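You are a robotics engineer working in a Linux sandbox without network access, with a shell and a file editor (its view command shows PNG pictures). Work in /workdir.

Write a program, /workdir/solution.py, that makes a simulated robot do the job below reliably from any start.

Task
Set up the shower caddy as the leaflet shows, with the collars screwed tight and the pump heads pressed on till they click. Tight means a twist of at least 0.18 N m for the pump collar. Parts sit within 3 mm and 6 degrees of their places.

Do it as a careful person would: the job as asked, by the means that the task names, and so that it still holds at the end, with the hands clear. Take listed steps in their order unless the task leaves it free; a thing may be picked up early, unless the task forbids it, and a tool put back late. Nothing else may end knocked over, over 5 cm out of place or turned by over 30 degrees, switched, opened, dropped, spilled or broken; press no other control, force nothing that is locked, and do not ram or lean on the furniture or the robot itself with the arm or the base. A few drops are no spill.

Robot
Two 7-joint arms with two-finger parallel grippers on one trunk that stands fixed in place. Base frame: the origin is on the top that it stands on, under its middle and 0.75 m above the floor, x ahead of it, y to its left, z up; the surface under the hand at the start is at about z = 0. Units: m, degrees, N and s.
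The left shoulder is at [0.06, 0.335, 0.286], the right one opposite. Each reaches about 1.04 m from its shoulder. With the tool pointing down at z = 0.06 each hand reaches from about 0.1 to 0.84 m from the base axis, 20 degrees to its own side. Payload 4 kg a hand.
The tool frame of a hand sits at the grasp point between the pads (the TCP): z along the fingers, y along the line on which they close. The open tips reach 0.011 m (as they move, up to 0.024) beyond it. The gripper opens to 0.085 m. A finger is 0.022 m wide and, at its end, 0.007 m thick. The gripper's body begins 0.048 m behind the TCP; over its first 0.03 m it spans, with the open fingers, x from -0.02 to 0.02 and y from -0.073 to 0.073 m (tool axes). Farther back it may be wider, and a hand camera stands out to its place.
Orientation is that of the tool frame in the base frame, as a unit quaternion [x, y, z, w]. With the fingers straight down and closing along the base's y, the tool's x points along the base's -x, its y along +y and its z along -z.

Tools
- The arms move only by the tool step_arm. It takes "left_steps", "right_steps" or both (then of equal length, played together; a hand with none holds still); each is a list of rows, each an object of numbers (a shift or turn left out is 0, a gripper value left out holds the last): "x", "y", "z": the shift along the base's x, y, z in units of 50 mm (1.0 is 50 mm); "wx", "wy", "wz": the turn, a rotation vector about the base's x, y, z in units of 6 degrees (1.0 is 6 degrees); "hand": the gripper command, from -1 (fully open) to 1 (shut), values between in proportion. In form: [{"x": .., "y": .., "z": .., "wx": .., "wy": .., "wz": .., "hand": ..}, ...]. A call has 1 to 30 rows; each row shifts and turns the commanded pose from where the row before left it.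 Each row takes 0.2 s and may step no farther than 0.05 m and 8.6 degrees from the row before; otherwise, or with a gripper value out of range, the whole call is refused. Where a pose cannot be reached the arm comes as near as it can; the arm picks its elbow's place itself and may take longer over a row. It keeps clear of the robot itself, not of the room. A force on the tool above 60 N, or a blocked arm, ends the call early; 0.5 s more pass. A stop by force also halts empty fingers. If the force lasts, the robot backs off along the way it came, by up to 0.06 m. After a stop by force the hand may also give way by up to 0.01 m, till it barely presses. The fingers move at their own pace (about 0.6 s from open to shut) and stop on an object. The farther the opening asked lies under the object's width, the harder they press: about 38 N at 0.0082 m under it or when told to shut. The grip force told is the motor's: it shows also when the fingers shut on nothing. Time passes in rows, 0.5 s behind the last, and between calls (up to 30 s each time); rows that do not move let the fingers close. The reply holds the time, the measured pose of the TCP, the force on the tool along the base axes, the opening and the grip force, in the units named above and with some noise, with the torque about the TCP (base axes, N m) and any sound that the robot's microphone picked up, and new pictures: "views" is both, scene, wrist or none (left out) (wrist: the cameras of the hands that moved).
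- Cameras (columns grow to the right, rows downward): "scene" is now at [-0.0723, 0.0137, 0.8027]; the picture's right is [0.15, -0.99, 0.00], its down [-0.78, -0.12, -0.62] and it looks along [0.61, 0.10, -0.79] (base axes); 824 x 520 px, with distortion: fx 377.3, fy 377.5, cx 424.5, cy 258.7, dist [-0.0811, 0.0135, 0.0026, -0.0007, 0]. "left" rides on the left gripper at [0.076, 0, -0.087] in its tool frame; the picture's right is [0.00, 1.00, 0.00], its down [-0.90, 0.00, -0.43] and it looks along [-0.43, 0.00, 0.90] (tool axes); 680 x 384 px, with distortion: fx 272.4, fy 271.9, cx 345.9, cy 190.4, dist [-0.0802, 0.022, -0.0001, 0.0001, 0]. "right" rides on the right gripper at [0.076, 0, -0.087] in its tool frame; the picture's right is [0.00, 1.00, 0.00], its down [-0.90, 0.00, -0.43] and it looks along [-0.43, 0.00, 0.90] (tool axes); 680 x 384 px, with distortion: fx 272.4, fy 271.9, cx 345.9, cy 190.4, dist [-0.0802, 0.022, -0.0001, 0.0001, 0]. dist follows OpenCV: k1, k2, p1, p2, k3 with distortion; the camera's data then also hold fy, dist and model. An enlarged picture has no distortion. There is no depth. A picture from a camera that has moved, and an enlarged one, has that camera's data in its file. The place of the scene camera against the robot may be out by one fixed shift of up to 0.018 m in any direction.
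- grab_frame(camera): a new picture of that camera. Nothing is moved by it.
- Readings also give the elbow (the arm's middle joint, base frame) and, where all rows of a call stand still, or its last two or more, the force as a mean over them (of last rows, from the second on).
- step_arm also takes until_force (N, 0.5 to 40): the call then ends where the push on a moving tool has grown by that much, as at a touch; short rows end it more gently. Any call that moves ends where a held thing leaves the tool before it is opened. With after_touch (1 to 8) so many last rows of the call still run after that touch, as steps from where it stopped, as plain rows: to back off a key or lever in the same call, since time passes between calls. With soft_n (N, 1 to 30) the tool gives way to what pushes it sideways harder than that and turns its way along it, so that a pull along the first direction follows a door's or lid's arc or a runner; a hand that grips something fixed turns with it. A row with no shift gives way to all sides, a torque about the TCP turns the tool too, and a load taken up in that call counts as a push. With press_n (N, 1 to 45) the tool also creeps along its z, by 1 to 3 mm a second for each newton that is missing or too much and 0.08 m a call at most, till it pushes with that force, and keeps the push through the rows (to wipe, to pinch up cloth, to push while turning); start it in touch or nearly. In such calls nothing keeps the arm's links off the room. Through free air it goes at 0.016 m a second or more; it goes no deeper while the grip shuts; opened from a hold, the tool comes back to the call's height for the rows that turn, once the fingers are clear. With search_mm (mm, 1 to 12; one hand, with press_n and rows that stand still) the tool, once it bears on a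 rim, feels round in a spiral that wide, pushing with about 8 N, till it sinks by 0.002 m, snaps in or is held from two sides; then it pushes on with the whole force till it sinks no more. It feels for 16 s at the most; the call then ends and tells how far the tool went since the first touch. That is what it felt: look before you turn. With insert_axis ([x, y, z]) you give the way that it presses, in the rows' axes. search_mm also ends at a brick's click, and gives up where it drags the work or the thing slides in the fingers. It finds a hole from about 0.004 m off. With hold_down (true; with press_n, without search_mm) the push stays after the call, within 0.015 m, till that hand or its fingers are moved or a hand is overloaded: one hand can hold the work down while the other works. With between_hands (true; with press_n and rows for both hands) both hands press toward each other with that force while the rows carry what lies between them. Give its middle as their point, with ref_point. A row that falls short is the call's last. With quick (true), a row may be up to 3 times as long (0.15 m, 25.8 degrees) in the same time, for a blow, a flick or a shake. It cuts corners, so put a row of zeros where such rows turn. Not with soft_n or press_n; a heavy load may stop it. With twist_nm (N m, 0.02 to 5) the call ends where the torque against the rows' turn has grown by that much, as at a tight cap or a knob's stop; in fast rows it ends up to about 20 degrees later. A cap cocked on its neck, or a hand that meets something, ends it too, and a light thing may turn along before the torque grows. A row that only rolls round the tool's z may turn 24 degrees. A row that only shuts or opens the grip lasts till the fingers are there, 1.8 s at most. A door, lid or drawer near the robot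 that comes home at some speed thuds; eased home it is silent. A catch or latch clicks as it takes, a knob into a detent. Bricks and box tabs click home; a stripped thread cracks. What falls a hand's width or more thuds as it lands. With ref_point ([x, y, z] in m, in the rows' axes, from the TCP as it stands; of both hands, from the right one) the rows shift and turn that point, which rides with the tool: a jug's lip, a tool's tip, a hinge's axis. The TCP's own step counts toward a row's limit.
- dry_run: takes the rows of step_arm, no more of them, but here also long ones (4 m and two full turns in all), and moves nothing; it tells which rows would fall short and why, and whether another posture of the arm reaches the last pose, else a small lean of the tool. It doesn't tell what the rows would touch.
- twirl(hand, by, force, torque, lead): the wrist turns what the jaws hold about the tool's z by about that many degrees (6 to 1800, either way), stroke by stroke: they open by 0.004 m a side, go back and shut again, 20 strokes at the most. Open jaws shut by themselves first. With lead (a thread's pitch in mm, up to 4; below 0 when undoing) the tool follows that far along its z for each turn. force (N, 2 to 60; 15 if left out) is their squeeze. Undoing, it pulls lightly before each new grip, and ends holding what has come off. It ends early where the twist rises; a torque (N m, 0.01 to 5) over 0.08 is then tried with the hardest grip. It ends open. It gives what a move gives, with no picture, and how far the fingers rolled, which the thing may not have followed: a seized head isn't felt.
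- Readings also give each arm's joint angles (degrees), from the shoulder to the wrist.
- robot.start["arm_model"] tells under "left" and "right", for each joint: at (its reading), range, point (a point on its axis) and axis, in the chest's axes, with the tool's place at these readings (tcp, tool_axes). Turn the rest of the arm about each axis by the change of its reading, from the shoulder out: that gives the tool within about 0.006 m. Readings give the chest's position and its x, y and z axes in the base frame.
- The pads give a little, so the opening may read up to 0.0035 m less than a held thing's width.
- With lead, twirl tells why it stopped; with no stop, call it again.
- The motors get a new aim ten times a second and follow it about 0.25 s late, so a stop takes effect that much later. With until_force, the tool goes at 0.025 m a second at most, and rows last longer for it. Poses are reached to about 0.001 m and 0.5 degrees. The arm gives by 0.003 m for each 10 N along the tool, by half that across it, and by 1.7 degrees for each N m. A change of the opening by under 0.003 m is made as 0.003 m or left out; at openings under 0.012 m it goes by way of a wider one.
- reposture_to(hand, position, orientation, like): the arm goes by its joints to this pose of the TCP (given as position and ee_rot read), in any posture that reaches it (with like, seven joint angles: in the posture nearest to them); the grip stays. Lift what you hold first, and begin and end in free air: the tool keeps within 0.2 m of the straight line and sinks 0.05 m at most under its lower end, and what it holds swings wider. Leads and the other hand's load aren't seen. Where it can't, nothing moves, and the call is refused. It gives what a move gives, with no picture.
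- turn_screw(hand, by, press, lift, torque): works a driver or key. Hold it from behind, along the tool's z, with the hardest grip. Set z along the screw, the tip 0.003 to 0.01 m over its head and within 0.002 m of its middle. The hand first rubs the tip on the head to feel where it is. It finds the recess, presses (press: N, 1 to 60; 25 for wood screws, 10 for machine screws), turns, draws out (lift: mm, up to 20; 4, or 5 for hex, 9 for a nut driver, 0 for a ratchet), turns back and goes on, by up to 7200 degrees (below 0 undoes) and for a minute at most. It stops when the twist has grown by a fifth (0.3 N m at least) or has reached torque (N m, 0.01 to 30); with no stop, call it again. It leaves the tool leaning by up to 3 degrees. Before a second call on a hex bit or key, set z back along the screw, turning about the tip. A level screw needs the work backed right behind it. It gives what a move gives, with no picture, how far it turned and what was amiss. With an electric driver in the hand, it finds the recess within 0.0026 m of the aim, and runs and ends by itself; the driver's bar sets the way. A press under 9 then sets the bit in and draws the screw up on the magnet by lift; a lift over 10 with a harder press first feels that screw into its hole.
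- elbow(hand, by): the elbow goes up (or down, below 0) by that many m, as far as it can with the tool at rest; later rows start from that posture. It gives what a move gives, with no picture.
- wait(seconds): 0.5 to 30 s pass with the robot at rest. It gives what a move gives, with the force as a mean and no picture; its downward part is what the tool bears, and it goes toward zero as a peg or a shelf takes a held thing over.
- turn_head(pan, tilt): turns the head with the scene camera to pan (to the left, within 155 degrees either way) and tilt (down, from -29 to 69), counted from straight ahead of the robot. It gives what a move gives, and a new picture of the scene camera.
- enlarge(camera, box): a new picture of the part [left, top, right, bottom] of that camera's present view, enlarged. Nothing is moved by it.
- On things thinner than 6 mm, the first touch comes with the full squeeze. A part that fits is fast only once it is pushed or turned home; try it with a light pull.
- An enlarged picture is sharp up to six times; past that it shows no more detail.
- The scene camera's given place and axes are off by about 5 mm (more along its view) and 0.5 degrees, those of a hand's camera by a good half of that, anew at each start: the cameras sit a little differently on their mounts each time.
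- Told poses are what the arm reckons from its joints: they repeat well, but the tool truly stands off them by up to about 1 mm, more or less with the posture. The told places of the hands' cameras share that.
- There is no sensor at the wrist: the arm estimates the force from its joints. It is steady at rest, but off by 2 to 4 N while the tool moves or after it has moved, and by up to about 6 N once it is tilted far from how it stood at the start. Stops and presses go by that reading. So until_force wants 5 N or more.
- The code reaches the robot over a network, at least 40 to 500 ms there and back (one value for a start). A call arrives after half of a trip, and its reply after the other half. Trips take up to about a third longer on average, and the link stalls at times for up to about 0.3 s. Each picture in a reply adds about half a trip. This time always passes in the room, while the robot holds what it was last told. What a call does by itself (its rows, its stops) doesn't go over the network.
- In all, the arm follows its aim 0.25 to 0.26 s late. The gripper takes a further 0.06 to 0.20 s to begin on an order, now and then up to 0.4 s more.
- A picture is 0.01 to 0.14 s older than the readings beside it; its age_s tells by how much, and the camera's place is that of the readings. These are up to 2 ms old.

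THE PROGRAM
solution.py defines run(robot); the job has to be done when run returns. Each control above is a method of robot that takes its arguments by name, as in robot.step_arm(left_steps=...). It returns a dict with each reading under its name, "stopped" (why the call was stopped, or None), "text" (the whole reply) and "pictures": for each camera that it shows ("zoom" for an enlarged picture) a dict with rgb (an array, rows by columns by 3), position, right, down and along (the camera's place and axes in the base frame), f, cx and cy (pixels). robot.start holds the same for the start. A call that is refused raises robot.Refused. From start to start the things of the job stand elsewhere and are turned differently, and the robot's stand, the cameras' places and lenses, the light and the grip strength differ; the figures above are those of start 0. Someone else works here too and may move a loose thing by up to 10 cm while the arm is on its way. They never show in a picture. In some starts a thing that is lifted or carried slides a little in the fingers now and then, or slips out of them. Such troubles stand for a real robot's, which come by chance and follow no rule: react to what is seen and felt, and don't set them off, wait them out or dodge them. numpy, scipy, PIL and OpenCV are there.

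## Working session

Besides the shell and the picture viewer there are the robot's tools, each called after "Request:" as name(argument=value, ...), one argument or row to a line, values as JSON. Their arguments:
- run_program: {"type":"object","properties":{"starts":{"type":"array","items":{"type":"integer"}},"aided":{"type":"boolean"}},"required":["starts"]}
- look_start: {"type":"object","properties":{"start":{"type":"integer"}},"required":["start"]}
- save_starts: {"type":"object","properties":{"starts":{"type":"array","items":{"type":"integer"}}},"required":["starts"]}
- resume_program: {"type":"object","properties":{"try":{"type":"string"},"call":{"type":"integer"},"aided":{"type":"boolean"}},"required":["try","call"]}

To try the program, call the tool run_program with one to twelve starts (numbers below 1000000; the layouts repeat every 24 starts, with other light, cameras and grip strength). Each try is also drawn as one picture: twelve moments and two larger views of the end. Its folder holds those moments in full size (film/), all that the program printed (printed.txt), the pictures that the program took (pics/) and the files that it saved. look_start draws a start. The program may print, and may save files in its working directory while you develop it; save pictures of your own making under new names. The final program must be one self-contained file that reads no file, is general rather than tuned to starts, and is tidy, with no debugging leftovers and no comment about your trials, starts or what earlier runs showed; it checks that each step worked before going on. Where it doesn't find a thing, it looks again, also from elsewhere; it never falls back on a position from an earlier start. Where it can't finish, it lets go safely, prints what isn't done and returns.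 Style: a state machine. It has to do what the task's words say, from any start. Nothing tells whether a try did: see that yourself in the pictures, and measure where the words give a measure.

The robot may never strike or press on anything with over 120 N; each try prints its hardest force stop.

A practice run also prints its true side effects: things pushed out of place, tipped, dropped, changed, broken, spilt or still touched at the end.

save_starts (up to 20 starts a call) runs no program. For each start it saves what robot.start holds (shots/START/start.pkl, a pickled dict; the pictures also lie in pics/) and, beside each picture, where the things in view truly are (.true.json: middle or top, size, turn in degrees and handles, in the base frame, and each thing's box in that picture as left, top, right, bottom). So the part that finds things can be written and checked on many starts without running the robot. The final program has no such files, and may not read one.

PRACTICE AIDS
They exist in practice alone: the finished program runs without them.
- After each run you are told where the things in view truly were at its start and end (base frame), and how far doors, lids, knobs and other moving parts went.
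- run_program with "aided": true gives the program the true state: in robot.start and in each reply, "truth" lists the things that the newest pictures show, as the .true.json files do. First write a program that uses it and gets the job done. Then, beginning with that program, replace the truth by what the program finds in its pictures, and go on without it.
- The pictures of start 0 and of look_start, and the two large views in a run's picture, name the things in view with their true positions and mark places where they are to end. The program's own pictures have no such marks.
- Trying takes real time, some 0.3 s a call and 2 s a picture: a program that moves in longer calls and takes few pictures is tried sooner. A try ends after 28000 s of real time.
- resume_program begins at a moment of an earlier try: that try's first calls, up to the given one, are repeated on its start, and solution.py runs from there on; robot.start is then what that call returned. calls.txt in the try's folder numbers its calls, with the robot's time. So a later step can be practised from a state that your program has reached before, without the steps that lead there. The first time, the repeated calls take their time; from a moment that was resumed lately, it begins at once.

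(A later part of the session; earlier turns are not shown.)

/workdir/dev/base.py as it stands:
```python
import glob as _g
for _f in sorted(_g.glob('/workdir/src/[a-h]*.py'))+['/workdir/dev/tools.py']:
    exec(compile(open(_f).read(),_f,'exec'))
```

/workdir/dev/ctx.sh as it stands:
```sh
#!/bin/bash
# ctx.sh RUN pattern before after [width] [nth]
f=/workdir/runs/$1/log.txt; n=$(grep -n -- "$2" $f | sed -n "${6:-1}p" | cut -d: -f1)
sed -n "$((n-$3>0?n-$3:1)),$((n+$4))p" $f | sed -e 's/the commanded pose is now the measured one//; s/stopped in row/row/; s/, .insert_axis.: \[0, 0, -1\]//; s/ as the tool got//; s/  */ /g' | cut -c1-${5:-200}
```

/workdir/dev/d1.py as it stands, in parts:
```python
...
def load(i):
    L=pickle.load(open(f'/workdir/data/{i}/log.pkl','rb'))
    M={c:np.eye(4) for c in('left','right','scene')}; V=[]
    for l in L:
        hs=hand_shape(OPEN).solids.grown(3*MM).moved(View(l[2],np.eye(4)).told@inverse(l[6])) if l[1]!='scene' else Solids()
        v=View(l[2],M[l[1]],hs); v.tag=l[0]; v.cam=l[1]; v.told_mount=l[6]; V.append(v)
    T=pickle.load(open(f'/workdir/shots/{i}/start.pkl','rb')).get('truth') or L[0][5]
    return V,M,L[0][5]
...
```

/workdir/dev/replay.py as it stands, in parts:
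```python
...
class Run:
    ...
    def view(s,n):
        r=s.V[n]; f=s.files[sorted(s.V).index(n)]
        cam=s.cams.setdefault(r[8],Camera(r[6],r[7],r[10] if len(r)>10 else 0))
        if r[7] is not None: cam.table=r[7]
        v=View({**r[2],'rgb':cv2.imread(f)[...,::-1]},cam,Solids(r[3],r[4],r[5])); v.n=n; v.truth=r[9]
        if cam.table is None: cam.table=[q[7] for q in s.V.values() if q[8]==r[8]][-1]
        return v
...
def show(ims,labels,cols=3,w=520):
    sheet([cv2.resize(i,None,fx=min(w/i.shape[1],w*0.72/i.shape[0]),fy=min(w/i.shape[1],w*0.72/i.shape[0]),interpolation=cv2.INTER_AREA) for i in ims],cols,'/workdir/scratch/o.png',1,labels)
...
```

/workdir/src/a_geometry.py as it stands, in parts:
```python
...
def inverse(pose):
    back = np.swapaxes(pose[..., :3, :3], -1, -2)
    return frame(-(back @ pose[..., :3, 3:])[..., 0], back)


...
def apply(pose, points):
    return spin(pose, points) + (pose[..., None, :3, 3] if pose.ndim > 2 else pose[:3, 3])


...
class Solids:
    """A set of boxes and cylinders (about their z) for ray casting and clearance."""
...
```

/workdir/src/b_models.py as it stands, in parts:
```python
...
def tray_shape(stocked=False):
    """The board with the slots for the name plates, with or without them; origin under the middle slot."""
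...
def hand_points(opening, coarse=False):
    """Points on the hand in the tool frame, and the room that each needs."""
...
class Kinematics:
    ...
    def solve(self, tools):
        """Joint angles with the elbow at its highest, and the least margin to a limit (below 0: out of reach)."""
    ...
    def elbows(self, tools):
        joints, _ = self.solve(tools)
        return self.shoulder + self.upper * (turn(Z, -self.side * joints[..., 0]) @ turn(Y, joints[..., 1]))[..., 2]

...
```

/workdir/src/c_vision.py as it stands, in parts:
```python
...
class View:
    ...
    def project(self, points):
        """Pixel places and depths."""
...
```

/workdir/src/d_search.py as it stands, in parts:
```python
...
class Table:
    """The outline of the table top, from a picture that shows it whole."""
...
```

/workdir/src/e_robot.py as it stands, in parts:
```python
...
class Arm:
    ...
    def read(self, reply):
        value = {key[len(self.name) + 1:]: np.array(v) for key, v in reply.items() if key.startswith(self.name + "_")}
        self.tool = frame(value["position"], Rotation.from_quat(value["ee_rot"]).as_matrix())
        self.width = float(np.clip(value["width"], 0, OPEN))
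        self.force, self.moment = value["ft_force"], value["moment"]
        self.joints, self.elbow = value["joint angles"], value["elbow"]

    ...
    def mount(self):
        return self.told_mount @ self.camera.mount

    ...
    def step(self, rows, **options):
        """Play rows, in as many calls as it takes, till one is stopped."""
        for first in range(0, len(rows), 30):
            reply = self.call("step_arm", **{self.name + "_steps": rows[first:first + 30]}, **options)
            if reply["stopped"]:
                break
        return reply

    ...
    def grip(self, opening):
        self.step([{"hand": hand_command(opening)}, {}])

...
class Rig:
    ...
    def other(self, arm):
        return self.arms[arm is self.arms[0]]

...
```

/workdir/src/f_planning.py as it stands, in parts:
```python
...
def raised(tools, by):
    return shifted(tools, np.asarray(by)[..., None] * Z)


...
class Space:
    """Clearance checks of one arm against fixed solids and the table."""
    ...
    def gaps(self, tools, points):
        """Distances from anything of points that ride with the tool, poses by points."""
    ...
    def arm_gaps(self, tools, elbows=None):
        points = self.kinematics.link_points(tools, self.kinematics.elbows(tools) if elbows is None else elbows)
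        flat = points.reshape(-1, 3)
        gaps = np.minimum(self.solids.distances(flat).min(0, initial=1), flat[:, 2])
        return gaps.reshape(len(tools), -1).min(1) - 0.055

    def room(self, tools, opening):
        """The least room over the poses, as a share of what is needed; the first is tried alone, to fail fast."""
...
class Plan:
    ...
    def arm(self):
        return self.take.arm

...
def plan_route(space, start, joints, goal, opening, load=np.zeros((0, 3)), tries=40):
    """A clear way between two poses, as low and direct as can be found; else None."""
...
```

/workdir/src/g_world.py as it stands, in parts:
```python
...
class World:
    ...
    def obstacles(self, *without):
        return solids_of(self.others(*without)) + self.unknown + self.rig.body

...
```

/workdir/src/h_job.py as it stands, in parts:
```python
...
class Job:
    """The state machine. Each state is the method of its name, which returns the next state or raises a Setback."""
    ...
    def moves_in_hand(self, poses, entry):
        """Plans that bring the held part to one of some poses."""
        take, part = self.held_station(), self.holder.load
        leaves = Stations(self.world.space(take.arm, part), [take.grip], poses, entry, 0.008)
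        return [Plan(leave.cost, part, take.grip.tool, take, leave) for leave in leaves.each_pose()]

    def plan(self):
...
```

```bash
cd /workdir; for s in 2 4 18 22; do echo "--- $s"; awk '/== head/{f=1} /== teal plate/{f=0} f' runs/018_start$s/log.txt | grep -E "==|STATE|note|sight head|SETBACK" | sed -e 's/ cpu.*//; s/  */ /g' | awk '/==/{k=0;buf=""} {k++; buf=buf "\n" $0; if(k==6) print buf; else if(k>6) print}' | cut -c1-170 | head -16; done
```

```text
--- 2

[237 754s] == head right cost 0.5 lean 0 w 24 open 0.04/0.04 from [530.0, 195.9, 22.0] y0.1 t0.0
[241 761s] sight head #[240, 241] d[-1.3, -0.1, -0.0] r[0.0, -0.1, -0.2] p0.76 (0.72:1.7/0.75:1.8) c0.65 TRUE[-0.4, -0.7, 0.3] t0 y90.0
[258 806s] sight head #[257, 258] d[0.3, 0.4, 2.0] r[0.2, -2.2, 0.4] p0.71 (0.71:1.7/0.67:1.3) c0.20 TRUE[-0.5, -0.6, 0.3] t2 y179.0
[258 806s] STATE press
[265 825s] sight head #[264, 265] d[-0.4, 0.1, 0.7] r[-4.3, -0.0, 2.7] p0.73 (0.67:1.8/0.77:1.2) c0.20 TRUE[0.3, -0.1, -0.0] t4 y179.0
[272 841s] note head [615.2, -112.3, 145.5] y89.4 t4.2 p0.74 c0.19 s2.28 TRUE[-0.3, -0.1, -0.4] t4 y179.0

[272 841s] == head left cost 0.7 lean 0 w 24 open 0.04/0.04 from [529.6, 345.9, 22.0] y0.1 t0.0
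[279 871s] sight head #[278, 279] d[-0.9, 0.3, 0.3] r[0.0, -0.1, -0.2] p0.80 (0.79:1.7/0.76:1.6) c0.69
[293 893s] sight head #[292, 293] d[0.5, -0.7, 3.1] r[0.3, -2.1, 0.2] p0.74 (0.75:1.7/0.67:1.2) c0.20
[293 893s] STATE press
[299 905s] sight head #[298, 299] d[0.3, -0.8, 1.0] r[-4.0, 2.4, -0.2] p0.70 (0.76:1.4/0.62:1.9) c0.20
[304 912s] note head [539.7, -111.3, 145.8] y89.0 t5.9 p0.70 c0.20 s1.77
[304 912s] STATE press
[309 919s] sight head #[308, 309] d[1.2, 1.2, 0.9] r[-0.8, 1.5, -0.4] p0.76 (0.74:1.7/0.74:1.6) c0.26
--- 4

[263 792s] == head left cost 0.5 lean 0 w 24 open 0.04/0.04 from [543.1, 295.7, 21.9] y-2.3 t0.0
[267 799s] sight head #[266, 267] d[-0.3, 0.2, 0.2] r[0.0, -0.1, 0.0] p0.73 (0.72:1.7/0.70:1.6) c0.72
[281 821s] sight head #[280, 281] d[0.3, -0.8, 1.1] r[-0.6, -0.2, 0.4] p0.75 (0.75:1.7/0.71:1.7) c0.27
[281 821s] STATE press
[287 833s] sight head #[286, 287] d[-1.2, 1.6, 1.7] r[2.1, 7.3, 1.4] p0.57 (0.66:1.7/0.39:1.1) c0.31
[292 839s] note head [515.0, -154.9, 145.2] y6.3 t6.1 p0.61 c0.22 s1.58
[292 839s] STATE press
[300 856s] sight head #[299, 300] d[1.1, 3.3, 1.5] r[2.9, 4.7, 0.8] p0.56 (0.60:1.7/0.46:1.1) c0.40
[305 863s] note head [515.9, -154.1, 145.1] y5.3 t2.4 p0.56 c0.23 s1.44

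[305 863s] == head left cost 0.2 lean 0 w 24 open 0.04/0.04 from [540.1, 220.8, 21.9] y-2.3 t0.0
[308 868s] sight head #[307, 308] d[-0.4, -0.0, 0.3] r[-0.0, -0.2, 0.1] p0.77 (0.74:1.7/0.76:1.9) c0.65
[322 890s] sight head #[321, 322] d[-0.2, -0.5, -0.3] r[-1.1, 4.0, 0.6] p0.77 (0.72:1.6/0.79:1.8) c0.15
[322 890s] STATE press
[328 900s] sight head #[327, 328] d[1.4, 1.0, 0.9] r[-2.4, 1.5, 17.1] p0.22 (0.25:1.8/0.18:1.6) c-0.07
--- 18

[229 710s] == head right cost 0.4 lean 0 w 24 open 0.04/0.04 from [377.4, 159.5, 22.0] y45.1 t0.0
[232 716s] sight head #[231, 232] d[0.5, -0.4, -0.4] r[0.0, -0.0, -0.5] p0.72 (0.70:1.7/0.69:1.5) c0.42 TRUE[0.5, -0.6, 0.7] t0 y135.0
[246 738s] sight head #[245, 246] d[0.7, 0.2, 0.1] r[-1.1, 0.2, -0.5] p0.77 (0.76:1.7/0.73:2.0) c0.33 TRUE[0.8, -0.1, 0.2] t1 y-107.0
[246 738s] STATE press
[252 750s] sight head #[251, 252] d[-1.2, 0.3, 1.0] r[-4.5, -5.4, -1.2] p0.65 (0.57:1.4/0.69:1.3) c0.34 TRUE[0.6, 0.2, 0.1] t8 y-107.0
[257 756s] note head [560.6, 91.3, 145.3] y163.0 t6.0 p0.68 c0.19 s1.67 TRUE[0.4, -0.1, 0.2] t6 y-107.0
[257 756s] STATE press
[265 773s] sight head #[264, 265] d[-1.8, 0.3, 0.7] r[-0.6, -0.0, -2.4] p0.56 (0.45:1.5/0.63:1.5) c0.14 TRUE[0.3, -0.5, 0.2] t1 y-107.0

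[266 775s] == head right cost 0.5 lean 0 w 24 open 0.04/0.04 from [271.2, 265.4, 22.0] y45.1 t0.0
[269 778s] sight head #[268, 269] d[0.3, -0.2, -0.3] r[-0.0, -0.0, -0.3] p0.67 (0.70:1.7/0.59:1.6) c0.49
[283 800s] sight head #[282, 283] d[0.3, 0.0, 0.1] r[1.5, 0.7, 0.2] p0.77 (0.72:1.7/0.77:2.0) c0.41
[283 800s] STATE press
[290 814s] sight head #[289, 290] d[0.7, 1.0, 1.5] r[-0.5, 3.9, 14.9] p0.26 (0.21:1.5/0.31:1.3) c-0.03
[295 820s] note head [540.2, 19.9, 145.6] y163.6 t9.2 p0.64 c0.24 s1.59
--- 22

[258 775s] == head left cost 0.9 lean 0 w 24 open 0.04/0.04 from [528.8, 346.1, 21.9] y0.1 t0.0
[263 785s] sight head #[262, 263] d[-0.2, -0.5, 0.1] r[0.1, -0.0, -0.1] p0.73 (0.77:1.7/0.63:1.4) c0.70
[277 808s] sight head #[276, 277] d[-0.1, -0.7, -0.7] r[-0.2, 0.0, 0.5] p0.73 (0.75:1.7/0.66:1.3) c0.33
[277 808s] STATE press
[283 821s] sight head #[282, 283] d[-0.3, 2.1, 0.8] r[-5.3, 4.1, -1.0] p0.66 (0.57:1.8/0.71:2.0) c0.27
[288 828s] note head [556.3, -126.9, 145.2] y108.2 t4.6 p0.53 c0.21 s1.40
[288 828s] STATE press
[293 837s] sight head #[292, 293] d[-0.0, 0.9, 0.2] r[1.3, -0.6, -0.8] p0.74 (0.70:1.8/0.73:1.8) c0.28

[293 837s] == head left cost 0.7 lean 0 w 24 open 0.04/0.04 from [529.0, 271.1, 21.9] y0.1 t0.0
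[296 842s] sight head #[295, 296] d[-0.3, -0.4, 0.1] r[0.1, -0.0, -0.2] p0.74 (0.75:1.7/0.68:1.7) c0.69
[310 865s] sight head #[309, 310] d[-0.0, -1.1, -0.0] r[0.0, 0.2, 0.3] p0.75 (0.77:1.7/0.67:1.3) c0.38
[310 865s] STATE press
[316 879s] sight head #[315, 316] d[-2.8, 0.4, 0.8] r[4.2, -5.9, 1.1] p0.68 (0.65:1.8/0.67:1.5) c0.49
[321 885s] note head [484.4, -149.2, 145.1] y108.4 t7.4 p0.51 c0.33 s1.63
```

```bash
cd /workdir; export OMP_NUM_THREADS=1; cat > scratch/tilt.py <<'EOF'
import pickle,sys,re,numpy as np
for name in sys.argv[2:]:
    R=pickle.load(open(f'/workdir/runs/{name}/rec.pkl','rb'))
    T={int(m[1]):int(m[2]) for m in re.finditer(r'^\[(\d+) (\d+)s\]',open(f'/workdir/runs/{name}/log.txt').read(),re.M)}
    out=[];last=None
    for r in R:
        if r[0]=='view' and r[9]:
            for t in r[9]:
                if sys.argv[1] in t['name'] and t['centre'][2]>0.1 and t['centre'][2]<0.165:
                    k=(t['tilt'],round(t['centre'][2]*1000),t['yaw'])
                    if k!=last: out.append(f"{T[min(T,key=lambda n:abs(n-r[1]))]}s:t{k[0]}z{k[1]}y{k[2]:.0f}")
                    last=k
    print(name,' '.join(out))
EOF
python3 scratch/tilt.py head 018_start{2,4,8,13,18,19,22}; python3 scratch/tilt.py collar 018_start{2,4,8,13,18,19,22}
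```

```text
018_start2 806s:t2z161y179 825s:t4z154y179 893s:t3z155y179 963s:t2z155y179 1207s:t1z155y179
018_start4 783s:t12z157y98 792s:t4z155y99 821s:t3z155y99 856s:t2z155y99
018_start8 900s:t3z162y90 913s:t1z155y89 926s:t0z155y89
018_start13 826s:t1z161y2 840s:t1z155y2 858s:t0z155y2
018_start18 738s:t1z159y-107 750s:t7z154y-107 750s:t8z154y-107 753s:t6z154y-107 773s:t1z155y-107 778s:t4z154y-107 790s:t4z155y-107 800s:t3z155y-107 836s:t2z155y-107
018_start19 859s:t0z160y135 870s:t10z158y135 874s:t5z156y135 908s:t4z156y135 920s:t3z156y135 964s:t2z155y135 1178s:t2z155y136
018_start22 762s:t0z163y-161 775s:t0z155y-162
018_start2 487s:t0z124y-144 598s:t0z115y-158
018_start4 342s:t0z124y-175 453s:t0z115y178 792s:t0z115y177
018_start8 362s:t0z124y-89 474s:t0z115y-103 616s:t0z115y-102 799s:t0z115y-103 810s:t1z115y-103 820s:t0z115y-103
018_start13 336s:t0z124y-133 440s:t0z115y-143 782s:t0z115y-144 797s:t0z115y-145
018_start18 292s:t0z124y95 403s:t0z115y87 750s:t1z115y86 753s:t0z115y86 773s:t1z115y86 778s:t0z115y86
018_start19 390s:t0z124y39 494s:t0z115y30 859s:t0z115y29 870s:t4z117y29 874s:t0z115y29 1178s:t0z115y30
018_start22 312s:t0z124y176 430s:t0z115y169 762s:t0z115y168
```

```bash
cd /workdir; export OMP_NUM_THREADS=1; grep -E "^\[[0-9]+ 8(6|7)[0-9]s" runs/018_start19/log.txt | sed -e 's/  */ /g' | cut -c1-190; n=$(grep -E "^\[[0-9]+ 870s.*sight head" runs/018_start19/log.txt | sed -e 's/.*#\[\([0-9]*\), \([0-9]*\)\].*/\1 \2/'); python3 dev/replay.py 018_start19 $n 018_start18 251 252
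```

```text
[256 865s] step_arm right {'until_force': 6} stopped in row 10 (right hand): FORCE as the tool got F [-2.0, -1.4, 1.4] w 0.002
[256 865s] feel met=True tool [598.8, -177.5, 193.2] y14.1 t179.8 part F[-2.0, -1.4, 1.4]
[257 868s] step_arm right {'press_n': 30, 'insert_axis': [0, 0, -1]} heard: snap F [-8.4, -1.9, 30.4] w 0.0
[257 868s] push (30, 2) {} tool [599.9, -176.0, 188.2] y14.2 t179.3 part F[-8.4, -1.9, 30.4]
[260 870s] sight head #[259, 260] d[2.4, 0.6, 1.4] r[0.1, 3.3, -0.9] p0.26 (0.26:1.7/0.23:1.0) c-0.16 TRUE[-3.1, -10.4, 2.9] t10 y135.0
[262 874s] look [0.61, -0.17, 0.15] #262 eye [0.59, -0.26, 0.38] 6s
[264 878s] look [0.61, -0.17, 0.15] #264 eye [0.51, -0.08, 0.36] 4s
[265 878s] note head [598.8, -178.0, 144.9] y44.6 t3.8 p0.49 c0.11 s1.07 TRUE[-0.2, 0.1, 0.8] t5 y135.0
[265 878s] == head right cost 0.2 lean 0 w 24 open 0.04/0.04 from [312.5, 199.0, 22.0] y42.0 t0.0 cpu 0s real 1612s
ok
```

View /workdir/scratch/o.png

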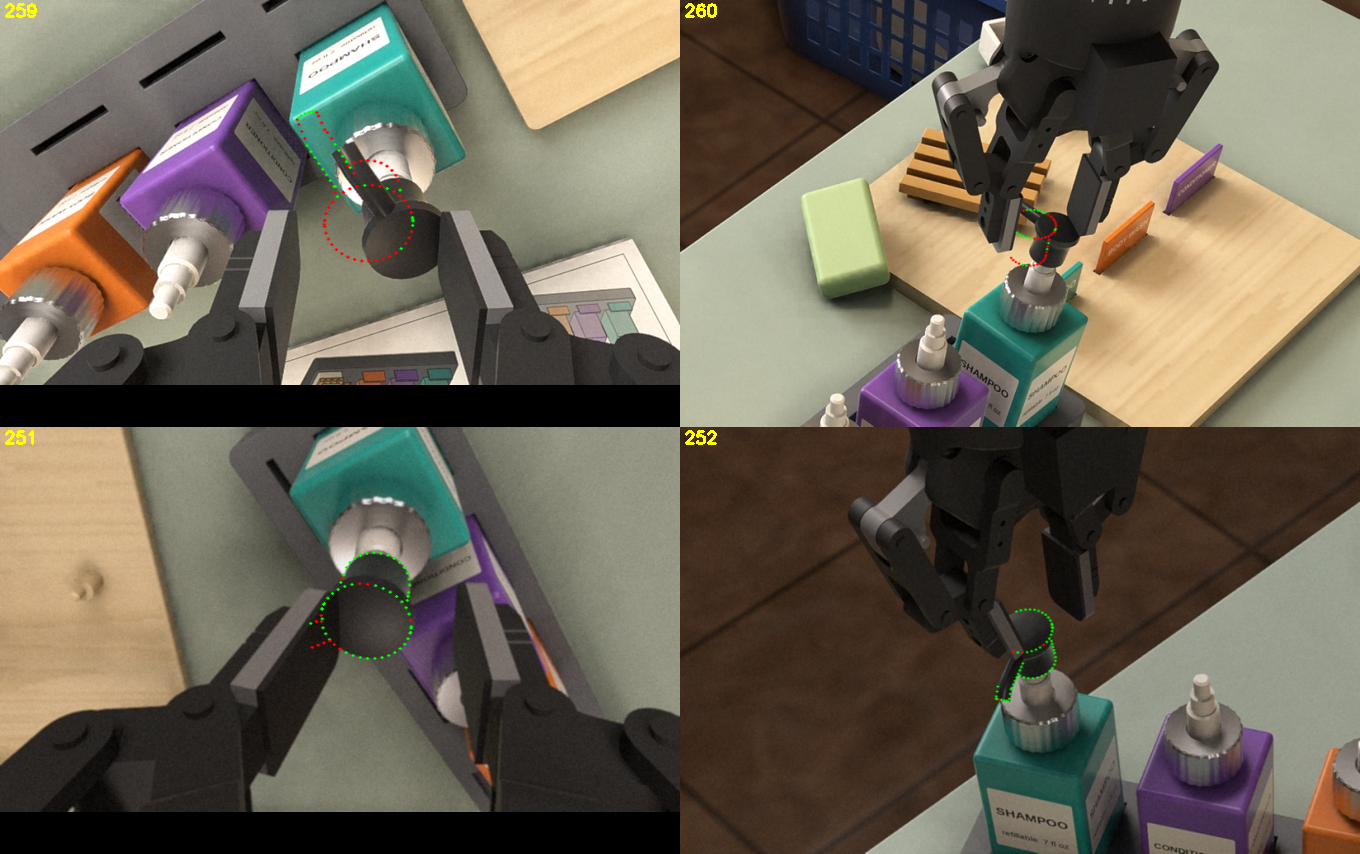

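```bash
cd /workdir; export OMP_NUM_THREADS=1; cat > scratch/z.py <<'EOF'
import pickle,sys,re,numpy as np
for name in sys.argv[1:]:
    R=[r for r in pickle.load(open(f'/workdir/runs/{name}/rec.pkl','rb')) if r[0]=='state']
    print(name,[(b[1],round(min(x[0][2,3] for x in b[4])*1000,1)) for a,b in zip(R,R[1:]) if a[2]=='press'])
EOF
python3 scratch/z.py 018_start{2,4,18,19,22} 017_start6; f=runs/018_start19/calls.txt; sed -n 255,259p $f | cut -c1-420
```

```text
018_start2 [(263, np.float64(187.4)), (297, np.float64(186.0)), (307, np.float64(201.3)), (331, np.float64(184.7))]
018_start4 [(261, np.float64(186.5)), (285, np.float64(183.7)), (298, np.float64(171.0)), (326, np.float64(186.4))]
018_start18 [(250, np.float64(183.0)), (263, np.float64(178.2)), (288, np.float64(183.7)), (301, np.float64(179.0)), (324, np.float64(186.1))]
018_start19 [(258, np.float64(186.2)), (287, np.float64(178.5)), (311, np.float64(181.4))]
018_start22 [(256, np.float64(204.2)), (281, np.float64(181.7)), (291, np.float64(201.0)), (314, np.float64(183.6)), (327, np.float64(171.2))]
017_start6 [(148, np.float64(187.3))]
255 862.3 s step_arm
256 865.2 s step_arm
257 868.1 s step_arm
258 870.5 s step_arm
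259 870.8 s enlarge
```

```bash
cd /workdir
echo "-- 4 collar"; grep -E "collar|twirl" runs/018_start4/log.txt | sed -e 's/  */ /g' | awk '/twirl/{k++} k>=2' | grep -E "twirl|note|sight" | cut -c1-175 | tail -11;  echo "-- 19 bottle"; dev/ctx.sh 018_start19 SETBACK 13 12 205 | grep -v "STATE\|step_arm.*FORCE"
```

```text
-- 4 collar
[182 471s] sight collar #[181, 182] d[2.3, 1.3, -0.0] r[0.1, 0.5, -0.0] p0.68 (0.72:1.6/0.29:0.2) c0.90
[197 496s] sight collar #[196, 197] d[0.1, -0.3, 0.7] r[1.2, -0.7, 0.0] p0.66 (0.65:1.3/0.64:1.3) c0.28
[200 553s] twirl right {'by': 720, 'force': 20, 'torque': 0.33, 'lead': 3} fingers rolled: 720.0|strokes: 5 F [-0.9, -2.0, -1.7] w 0.0508
[203 596s] twirl right {'by': 720, 'force': 20, 'torque': 0.33, 'lead': 3} fingers rolled: 352.0|strokes: 4|stopped: the twist at the wrist rose to the torque asked for F [1.1
[207 599s] sight collar #[206, 207] d[0.2, -0.1, 2.7] r[-4.3, 1.4, 0.0] p0.45 (0.53:1.2/0.34:1.2) c0.00
[212 608s] note collar [515.5, -153.3, 105.5] y97.6 t0.0 p0.00 c0.00 s0.10
[217 619s] sight collar #[216, 217] d[-0.3, 0.1, -0.1] r[-0.1, -0.2, 0.0] p0.66 (0.66:1.4/0.00:0.0) c0.40
[229 639s] sight collar #[228, 229] d[0.5, 0.1, 0.2] r[-2.2, -0.5, 0.0] p0.63 (0.60:1.3/0.63:1.2) c0.14
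[232 696s] twirl left {'by': 720, 'force': 20, 'torque': 0.33, 'lead': 3} fingers rolled: 720.0|strokes: 5 F [3.1, 2.3, 2.0] w 0.0508
[235 748s] twirl left {'by': 720, 'force': 20, 'torque': 0.33, 'lead': 3} fingers rolled: 371.0|strokes: 5|stopped: the twist at the wrist rose to the torque asked for F [1.4,
[239 751s] sight collar #[238, 239] d[-0.3, -0.5, 1.0] r[-1.0, 1.2, -0.0] p0.69 (0.66:1.3/0.69:1.3) c0.00
-- 19 bottle
[51 136s] sight teal bottle #[50, 51] d[-0.1, -0.4, 1.1] r[-0.2, 0.5, -0.3] p0.76 (0.62:0.6/0.81:1.3) c0.63 TRUE[1.1, 0.8, -0.4] t90 y134.0
[52 140s] feel met=False tool [582.6, -456.2, 35.9] y-113.6 t128.7 part F[-2.5, 0.2, 0.6]
[53 142s] grip 0 w=0.0256
[55 146s] elbow right {'by': 0.029220211645033523} F [-1.7, -0.5, 0.0] w 0.0256
[58 153s] held teal bottle #[57, 58] firm p0.58 loose p0.74 [-1.1, 0.9, 3.7] [-0.7, 0.8, -0.7] SLID (0.74:0.3/0.00:0.0) TRUE[-0.7, 0.5, 0.4] t0 y-135.0
[58 153s] sight caddy #[57] d[-0.1, 0.4, -0.3] r[0.0, 0.0, -0.1] p0.75 (0.75:0.2) c0.00 TRUE[0.7, -0.6, -0.9] t0 y134.0
[61 156s] held teal bottle #[60, 61] firm p0.72 loose p0.72 [-0.3, 0.2, 0.6] [0.3, 0.1, 0.3] firm (0.72:0.3/0.00:0.0) TRUE[0.2, 0.8, -0.0] t1 y-135.0
[61 156s] sight caddy #[60] d[-0.3, -0.1, -0.3] r[0.0, 0.0, -0.1] p0.74 (0.74:0.2) c0.00 TRUE[1.0, -0.5, -0.9] t0 y134.0
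[62 158s] feel met=False tool [586.8, -171.9, 154.2] y-24.3 t139.1 part [597.6, -176.7, 33.0] y44.3 t0.1 F[-1.3, -1.5, 0.9]
[63 160s] feel met=True tool [587.5, -172.9, 150.1] y-24.4 t139.1 part [598.3, -177.6, 28.9] y44.2 t0.1 F[-0.9, -1.8, 2.5]
[64 178s] step_arm right {'press_n': 10, 'search_mm': 4} the right tool went since the first touch: [0.0041, -0.0009, -0.0009] F [-2.2, -1.3, 8.6] w 0.0252
[64 178s] push (10, 1) {'search_mm': 4} tool [591.5, -173.9, 148.9] y-26.4 t139.9 part [600.9, -177.6, 27.5] y42.5 t0.8 F[-2.2, -1.3, 8.6]
[65 179s] SETBACK teal bottle in lower : it does not go in
[66 180s] grip 0 w=0.0252
[66 180s] == teal bottle right cost 0.7 lean 41 w 25 open 0.037/0.041 from [600.9, -179.1, 35.5] y42.4 t0.3 cpu 0s real 280s
[67 184s] elbow right {'by': 0.05572349942435739} F [-1.9, -1.7, 0.8] w 0.0252
[70 185s] held teal bottle #[69, 70] firm p0.46 loose p0.80 [-3.3, 0.5, -3.9] [3.6, -3.0, -4.2] SLID (0.68:0.4/0.84:0.7) TRUE[0.5, 0.2, -1.0] t4 y-130.0
[70 185s] sight caddy #[69] d[-0.0, -0.0, -0.3] r[0.0, 0.0, 0.0] p0.76 (0.76:0.2) c0.00 TRUE[1.0, -0.5, -0.9] t0 y134.0
[73 188s] held teal bottle #[72, 73] firm p0.80 loose p0.80 [-0.1, -0.1, -0.7] [0.2, -0.6, -0.3] firm (0.69:0.3/0.83:0.7) TRUE[0.5, 0.9, -0.6] t1 y-136.0
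[73 188s] sight caddy #[72] d[0.5, 0.3, -0.1] r[0.0, 0.0, -0.1] p0.73 (0.73:0.1) c0.00 TRUE[0.6, -0.7, -1.1] t0 y134.0
[74 191s] feel met=False tool [587.1, -170.0, 153.9] y-29.9 t135.9 part [598.8, -176.6, 34.0] y44.5 t0.1 F[-1.7, -2.0, 0.9]
[75 194s] feel met=True tool [586.3, -170.4, 128.0] y-30.4 t135.7 part [598.2, -177.5, 8.2] y44.0 t0.3 F[-0.4, -2.5, 3.5]
[76 196s] grip 0.041 w=0.0412
```

```bash
cd /workdir; echo "-- 8 plates"; awk '/== teal plate/{f=1} /== dish/{f=0} f' runs/018_start8/log.txt | grep -E "==|STATE|note|SETBACK|held" | sed -e 's/ cpu.*//; s/  */ /g; s/; the commanded.*//' | cut -c1-190; for s in 2 4 13 18 22; do echo "-- $s"; dev/ctx.sh 018_start$s SETBACK 0 30 190 | grep -E "==|note|SETBACK" | head -5 | sed -e 's/ cpu.*//; s/the [a-z]* arm was stopped.*//'; done
```

```text
-- 8 plates
[311 913s] == teal plate right cost 1.8 lean 25 w 50 open 0.066/0.066 from [479.4, -295.0, 4.0] y90.0 t0.0
[312 918s] step_arm left {} stopped in row 3 (left hand): the held thing left the tool
[312 918s] SETBACK teal plate in approach : the left arm was stopped: stopped in row 3 (left hand): the held thing left the tool
[312 918s] STATE recover
[312 918s] == teal plate right cost 2.0 lean 25 w 50 open 0.066/0.066 from [479.4, -295.0, 4.0] y90.0 t0.0
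[322 938s] held teal plate #[321, 322] firm p0.78 loose p0.78 [-0.5, 0.4, -0.6] [0.4, 0.4, -0.1] firm (0.75:1.2/0.70:0.3) TRUE[1.3, 0.9, -0.2] t0 y89.0
[325 945s] step_arm right {'press_n': 10, 'insert_axis': [0, 0, -1], 'search_mm': 4} the right tool went since the first touch: [-0.0006, -0.0003, -0.0116]|stopped in row 5 (right hand): it 
[329 948s] == purple plate right cost 1.6 lean 25 w 50 open 0.066/0.066 from [479.5, -445.0, 4.0] y90.0 t0.0
[339 970s] held purple plate #[338, 339] firm p0.76 loose p0.78 [5.3, 0.5, 0.4] [-0.3, 26.5, -0.3] firm (0.75:1.2/0.63:0.3) TRUE[1.6, 0.5, 0.1] t0 y89.0
[342 978s] step_arm right {'press_n': 10, 'insert_axis': [0, 0, -1], 'search_mm': 4} the right tool went since the first touch: [-0.0022, 0.0, -0.012]|stopped in row 5 (right hand): it sank 
[346 982s] == orange plate right cost 1.5 lean 25 w 50 open 0.066/0.066 from [479.5, -370.0, 4.0] y90.0 t0.0
[352 997s] SETBACK orange plate in carry : there is no way to carry it
[352 997s] STATE recover
[353 1000s] STATE set_down
[359 1014s] note orange plate [300.3, -340.9, -0.2] y90.3 t0.0 p0.75 c0.62 s1.95 TRUE[0.7, 0.9, 0.2] t0 y90.0
[364 1021s] note orange plate [300.5, -341.0, -0.2] y90.0 t0.0 p0.74 c0.71 s3.68 TRUE[0.5, 1.0, 0.2] t0 y90.0
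[364 1021s] == orange plate right cost 2.0 lean 21 w 50 open 0.066/0.066 from [300.5, -341.0, -0.2] y90.0 t0.0
[370 1038s] SETBACK orange plate in carry : there is no way to carry it
[370 1038s] STATE recover
[371 1042s] STATE set_down
[377 1054s] note orange plate [301.0, -340.6, -0.2] y90.6 t0.0 p0.74 c0.61 s1.94 TRUE[1.0, 0.6, 0.2] t0 y90.0
[382 1062s] note orange plate [301.3, -340.7, -0.2] y90.2 t0.0 p0.72 c0.71 s3.62 TRUE[0.7, 0.7, 0.2] t0 y90.0
[382 1062s] == orange plate right cost 3.1 lean 21 w 50 open 0.066/0.066 from [301.3, -340.7, -0.2] y90.2 t0.0
[392 1097s] held orange plate #[391, 392] firm p0.76 loose p0.79 [13.4, 0.2, -8.1] [-0.2, 26.1, -0.3] firm (0.76:1.2/0.00:0.0) TRUE[2.0, 0.1, 0.1] t0 y89.0
[395 1108s] step_arm right {'press_n': 10, 'insert_axis': [0, 0, -1], 'search_mm': 4} the right tool went since the first touch: [-0.0041, 0.0016, -0.0072]|stopped in row 5 (right hand): it 
-- 2
[409 1106s] SETBACK grid in carry : 
[412 1111s] note grid [578.7, -341.5, 11.7] y-10.3 t0.0 p0.84 c0.66 s1.96 TRUE[-0.7, -0.5, 0.8] t0 y-10.0
[417 1117s] note grid [578.1, -341.6, 11.7] y-10.3 t0.0 p0.77 c0.75 s3.56 TRUE[-0.1, -0.4, 0.8] t0 y-10.0
[417 1117s] == grid right cost 1.0 lean 0 w 58 open 0.074/0.074 from [578.1, -341.6, 11.7] y-10.3 t0.0
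[432 1138s] == soap right cost 0.3 lean 0 w 44 open 0.06/0.06 from [533.3, -255.9, 10.5] y-93.6 t0.0
-- 4
[407 1050s] SETBACK grid in carry : 
[410 1054s] note grid [571.9, -417.3, 11.8] y-90.1 t0.0 p0.77 c0.65 s1.74 TRUE[-0.9, 2.3, 0.7] t0 y90.0
[415 1060s] note grid [571.4, -417.0, 11.8] y-90.1 t0.0 p0.62 c0.66 s3.22 TRUE[-0.4, 2.0, 0.7] t0 y90.0
[415 1060s] == grid right cost 0.7 lean 0 w 58 open 0.074/0.074 from [571.4, -417.0, 11.8] y-90.1 t0.0
[430 1084s] == soap right cost 0.2 lean 0 w 44 open 0.06/0.06 from [620.1, -327.1, 13.0] y59.9 t2.9
-- 13
[362 995s] SETBACK grid in approach : it is not where it was
[364 999s] note grid [477.0, -331.1, 11.7] y-90.8 t0.0 p0.75 c0.29 s1.51 TRUE[0.0, 0.1, 0.8] t0 y89.0
[369 1008s] note grid [476.5, -331.0, 11.7] y89.2 t0.0 p0.65 c0.50 s2.41 TRUE[0.5, 0.0, 0.8] t0 y89.0
[369 1008s] == grid right cost 0.7 lean 0 w 58 open 0.074/0.074 from [476.5, -331.0, 11.7] y89.2 t0.0
[384 1033s] == soap right cost 0.3 lean 0 w 44 open 0.06/0.06 from [641.1, -262.1, 9.5] y113.8 t17.8
-- 18
[266 775s] SETBACK head in approach : 
[266 775s] == head right cost 0.5 lean 0 w 24 open 0.04/0.04 from [271.2, 265.4, 22.0] y45.1 t0.0
[295 820s] note head [540.2, 19.9, 145.6] y163.6 t9.2 p0.64 c0.24 s1.59
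-- 22
[435 1100s] SETBACK brush in carry : 
[438 1104s] note brush [482.8, -46.6, 180.0] y-103.6 t8.7 p0.13 c-0.83 s-1.79
[441 1108s] note brush [624.9, 24.8, 10.5] y60.9 t90.0 p0.61 c-0.49 s1.03 TRUE[7.1, 2.6, 0.5] t90 y26.0
[446 1115s] note brush [631.5, 28.2, 10.5] y11.7 t90.0 p0.71 c-0.08 s2.01 TRUE[0.4, -0.8, 0.5] t90 y26.0
[446 1115s] == brush right cost 1.8 lean 90 w 32 open 0.048/0.044 THEN left cost 1.8 lean 0 w 32 open 0.044/0.048 from [631.5, 28.2, 10.5] y11.7 t90.0
```

```bash
cd /workdir; export OMP_NUM_THREADS=1 OPENBLAS_NUM_THREADS=1; cat dev/resume.py; cat > dev/offline.py <<'EOF'
exec(open('/workdir/dev/replay.py').read().split("if __name__")[0])
class FR:
    Refused=KeyError
    def __init__(s,start): s.start=start
def job_at(run,n,name=None):
    r=[r for r in run.R if r[0]=='state' and r[1]<=n and name in (None,r[2])][-1]
    job=Job(FR(run.R[0][1])); w=job.world; d=r[7]
    for t,(_,p) in zip(w.fixtures+w.parts,r[3]): t.pose=p
    for t,s in zip(w.parts,d['sure']): t.sure=s
    for st,(i,fast,done) in zip(job.steps,d['steps']):
        st.part=None if i is None else w.parts[i]; st.fast,st.done=fast,done
        if st.part: w.placed.append(st.part)
    for c,(m,t) in zip([job.rig.scene]+[a.camera for a in job.rig.arms],d['mounts']): c.mount[:]=m; c.table=t
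    for a,(tool,j,wd),(i,hold,hw) in zip(job.rig.arms,r[4],d['loads']):
        a.tool,a.joints,a.width=tool,j,wd; a.elbow=a.kinematics.elbows(tool); a.load=None if i is None else w.parts[i]; a.hold,a.held_width=hold,hw
    w.tray.shape=tray_shape(); w.unknown=Solids(); w.table=Table.__new__(Table); w.table.sides=r[5]
    job.step=job.steps[r[6]]; job.surveyed=True
    return job
EOF
cat > scratch/c2.py <<'EOF'
exec(open('/workdir/dev/offline.py').read())
run=Run('018_start8'); job=job_at(run,346,'plan'); job.plan(); m=job.move; print('plan',m.cost,m.take.grip.tool.round(3)[:3,3],m.leave.cost)
j2=job_at(run,352,'carry'); arm=j2.holder; print(arm.name,arm.joints,(arm.hold-inverse(m.grasp))[:3].round(4))
goal=raised(m.goal@inverse(arm.hold),m.leave.rise); print(arm.kinematics.solve(goal))
w=j2.world; sp=Space(arm,w.obstacles(arm.load)+j2.rig.other(arm).solids)
pts,needs=hand_points(arm.opening,coarse=True); load=apply(arm.hold,arm.load.shape.cloud)
for t in (arm.tool,goal,m.leave.above): print((sp.gaps(t[None],pts)-needs).min().round(4),(sp.gaps(t[None],load)-0.002).min().round(4),sp.arm_gaps(t[None]).round(3),sp.room(t[None],arm.width).round(2))
print(bool(plan_route(sp,arm.tool,arm.joints,goal,arm.opening,load,200)))
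for h in (0.02,0.05,0.1,0.15):
    tools=raised(goal,np.linspace(0,h,8)); print(h,((sp.gaps(tools,pts)-needs).min(1)*1000).round(1))
print('in hand', [round(p.cost,1) for p in j2.moves_in_hand(raised(j2.seat,j2.step.drop)@j2.step.kind.symmetries,j2.step.entry)])
EOF
python3 scratch/c2.py
```

```text
import pickle as _pk
def _restore(s):
    """state at the call given in scratch/resume.txt"""
    name, n = open('/workdir/scratch/resume.txt').read().split()[:2]
    R = _pk.load(open(f'/workdir/runs/{name}/rec.pkl', 'rb'))
    S = [r for r in R if r[0] == 'state' and r[1] <= int(n)][-1]; X_ = S[7]
    r = s.rig.robot.wait(seconds=0.5)
    for a in s.rig.arms: a.read(r)
    w = s.world; w.unknown = Solids(); w.tray.shape = tray_shape(); w.table = Table.__new__(Table); w.table.sides = S[5]
    for t, (_, p) in zip(w.fixtures + w.parts, S[3]): t.pose = p
    for t, u in zip(w.parts, X_['sure']): t.sure = u
    for c, (m, t) in zip([s.rig.scene] + [a.camera for a in s.rig.arms], X_['mounts']): c.mount[:] = m; c.table = t
    for step, (i, fast, done) in zip(s.steps, X_['steps']):
        step.fast, step.done = fast, done
        if i is not None: step.part = w.parts[i]; w.placed.append(step.part)
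    for a, (i, hold, width) in zip(s.rig.arms, X_['loads']):
        if i is not None: a.load, a.hold, a.held_width = w.parts[i], hold, width
    s.step = s.steps[S[6]]; s.surveyed = True
    s.rig.overview()
    return _after(s)
def _after(s): return State.RECOVER
_init = Job.__init__
def _ji(s, robot):
    name = open('/workdir/scratch/resume.txt').read().split()[0]
    robot.start = [r[1] for r in _pk.load(open(f'/workdir/runs/{name}/rec.pkl', 'rb')) if r[0] == 'start'][0]; _init(s, robot)
Job.__init__ = _ji
Job.survey = _restore
plan 2.215673835643818 [0.    0.001 0.04 ] 1.66374146989562
right [-3.8 49.   0.9 81.5  1.2 74.3  3.7] [[-0.    -0.002  0.004 -0.005]
 [ 0.     0.     0.    -0.   ]
 [-0.    -0.004 -0.002 -0.001]]
(array([ 25.745,  73.808,   0.   ,  24.574, -11.13 , 103.774, -27.13 ]), np.float64(10.225747159480761))
0.0327 0.0254 [0.047] 3.12
0.0118 0.007 [0.053] 2.71
0.0076 0.0101 [0.053] 2.77
True
0.02 [11.8 11.8 11.8 11.8 11.8 11.8 11.8 11.8]
0.05 [11.8 11.8 11.8 11.8 11.8 11.8 12.  14.8]
0.1 [11.8 11.8 11.8 12.  19.9 26.7 23.8 22.7]
0.15 [ 11.8  11.8  12.   23.9  23.8  24.9  37.  202.1]
in hand [np.float64(0.9)]
```

```bash
cd /workdir; export OMP_NUM_THREADS=1 OPENBLAS_NUM_THREADS=1; cat > scratch/c2.py <<'EOF'
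exec(open('/workdir/dev/offline.py').read())
run=Run('018_start8')
for n in (352,370):
    j2=job_at(run,n,'carry'); arm=j2.holder; w=j2.world
    ms=j2.moves_in_hand(raised(j2.seat,j2.step.drop)@j2.step.kind.symmetries,j2.step.entry); print(n,arm.joints,[round(m.cost,1) for m in ms])
    sp=Space(arm,w.obstacles(arm.load)+j2.rig.other(arm).solids); load=apply(arm.hold,arm.load.shape.cloud)
    pts,needs=hand_points(arm.opening,coarse=True)
    for g in raised(j2.seat,j2.step.drop+j2.step.entry)@j2.step.kind.symmetries@inverse(arm.hold):
        q,mg=arm.kinematics.solve(g); print('  ',q.round(),round(mg,1),(sp.gaps(g[None],pts)-needs).min().round(4),sp.room(g[None],arm.width).round(2),[arm.kinematics.solve(raised(g,h))[1].round() for h in (.05,.1,.15,.2)])
        t=time.time(); print('   ',[bool(plan_route(sp,arm.tool,arm.joints,g,arm.opening,load,40)) for _ in range(6)],round(time.time()-t))
EOF
python3 scratch/c2.py
```

```text
352 [-3.8 49.   0.9 81.5  1.2 74.3  3.7] [np.float64(0.9)]
   [ 26.  74.   0.  25. -11. 104. -27.] 10.2 0.0118 2.71 [np.float64(3.0), np.float64(-11.0), np.float64(-15.0), np.float64(-18.0)]
    [False, False, True, True, False, False] 3
   [ 40.  43.   0.  97.  22.  27. 123.] 45.4 -0.013 -0.95 [np.float64(44.0), np.float64(43.0), np.float64(42.0), np.float64(38.0)]
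    [True, True, True, True, True, True] 0
370 [  2.5  32.1   6.  121.4  -2.7  48.    5.5] [np.float64(0.6)]
   [ 26.  71.   0.  30. -10.  98. -27.] 16.0 0.0136 2.73 [np.float64(9.0), np.float64(0.0), np.float64(-13.0), np.float64(-16.0)]
    [False, False, False, False, False, False] 4
   [ 39.  43.   0.  95.  19.  29. 127.] 41.5 -0.0154 -1.36 [np.float64(41.0), np.float64(40.0), np.float64(38.0), np.float64(35.0)]
    [True, True, True, True, True, True] 1
```

```bash
cd /workdir; export OMP_NUM_THREADS=1 OPENBLAS_NUM_THREADS=1; cat > scratch/c3.py <<'EOF'
exec(open('/workdir/dev/offline.py').read())
ims=[];lab=[]
for name,kind,k in (('018_start8','orange plate',[0,1,-2]),('018_start4','teal plate',[0,1,2]),('018_start22','brush',[0,2,3]),('018_start8','brush',[0,1,2])):
    run=Run(name); S=[r for r in run.R if r[0]=='sight' and r[2]==kind]
    for i in k:
        r=S[i]; v=run.view(r[1]); px,_=v.project(apply(r[4],SH[kind].hull)); lo=np.maximum(px.min(0)-15,0).astype(int); hi=(px.max(0)+15).astype(int)
        ims.append(v.rgb[lo[1]:hi[1],lo[0]:hi[0],::-1].copy()); lab.append(f'{r[1]}')
    if kind=='brush': print(name,[(t['tilt'],t['centre']) for r in list(run.V.values())[-1:] for t in r[9] if 'brush' in t['name']])
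show(ims,lab,4,380)
EOF
python3 scratch/c3.py
```

```text
018_start22 [(180, [0.437, -0.167, 0.052])]
018_start8 [(0, [0.515, 0.036, 0.052])]
```

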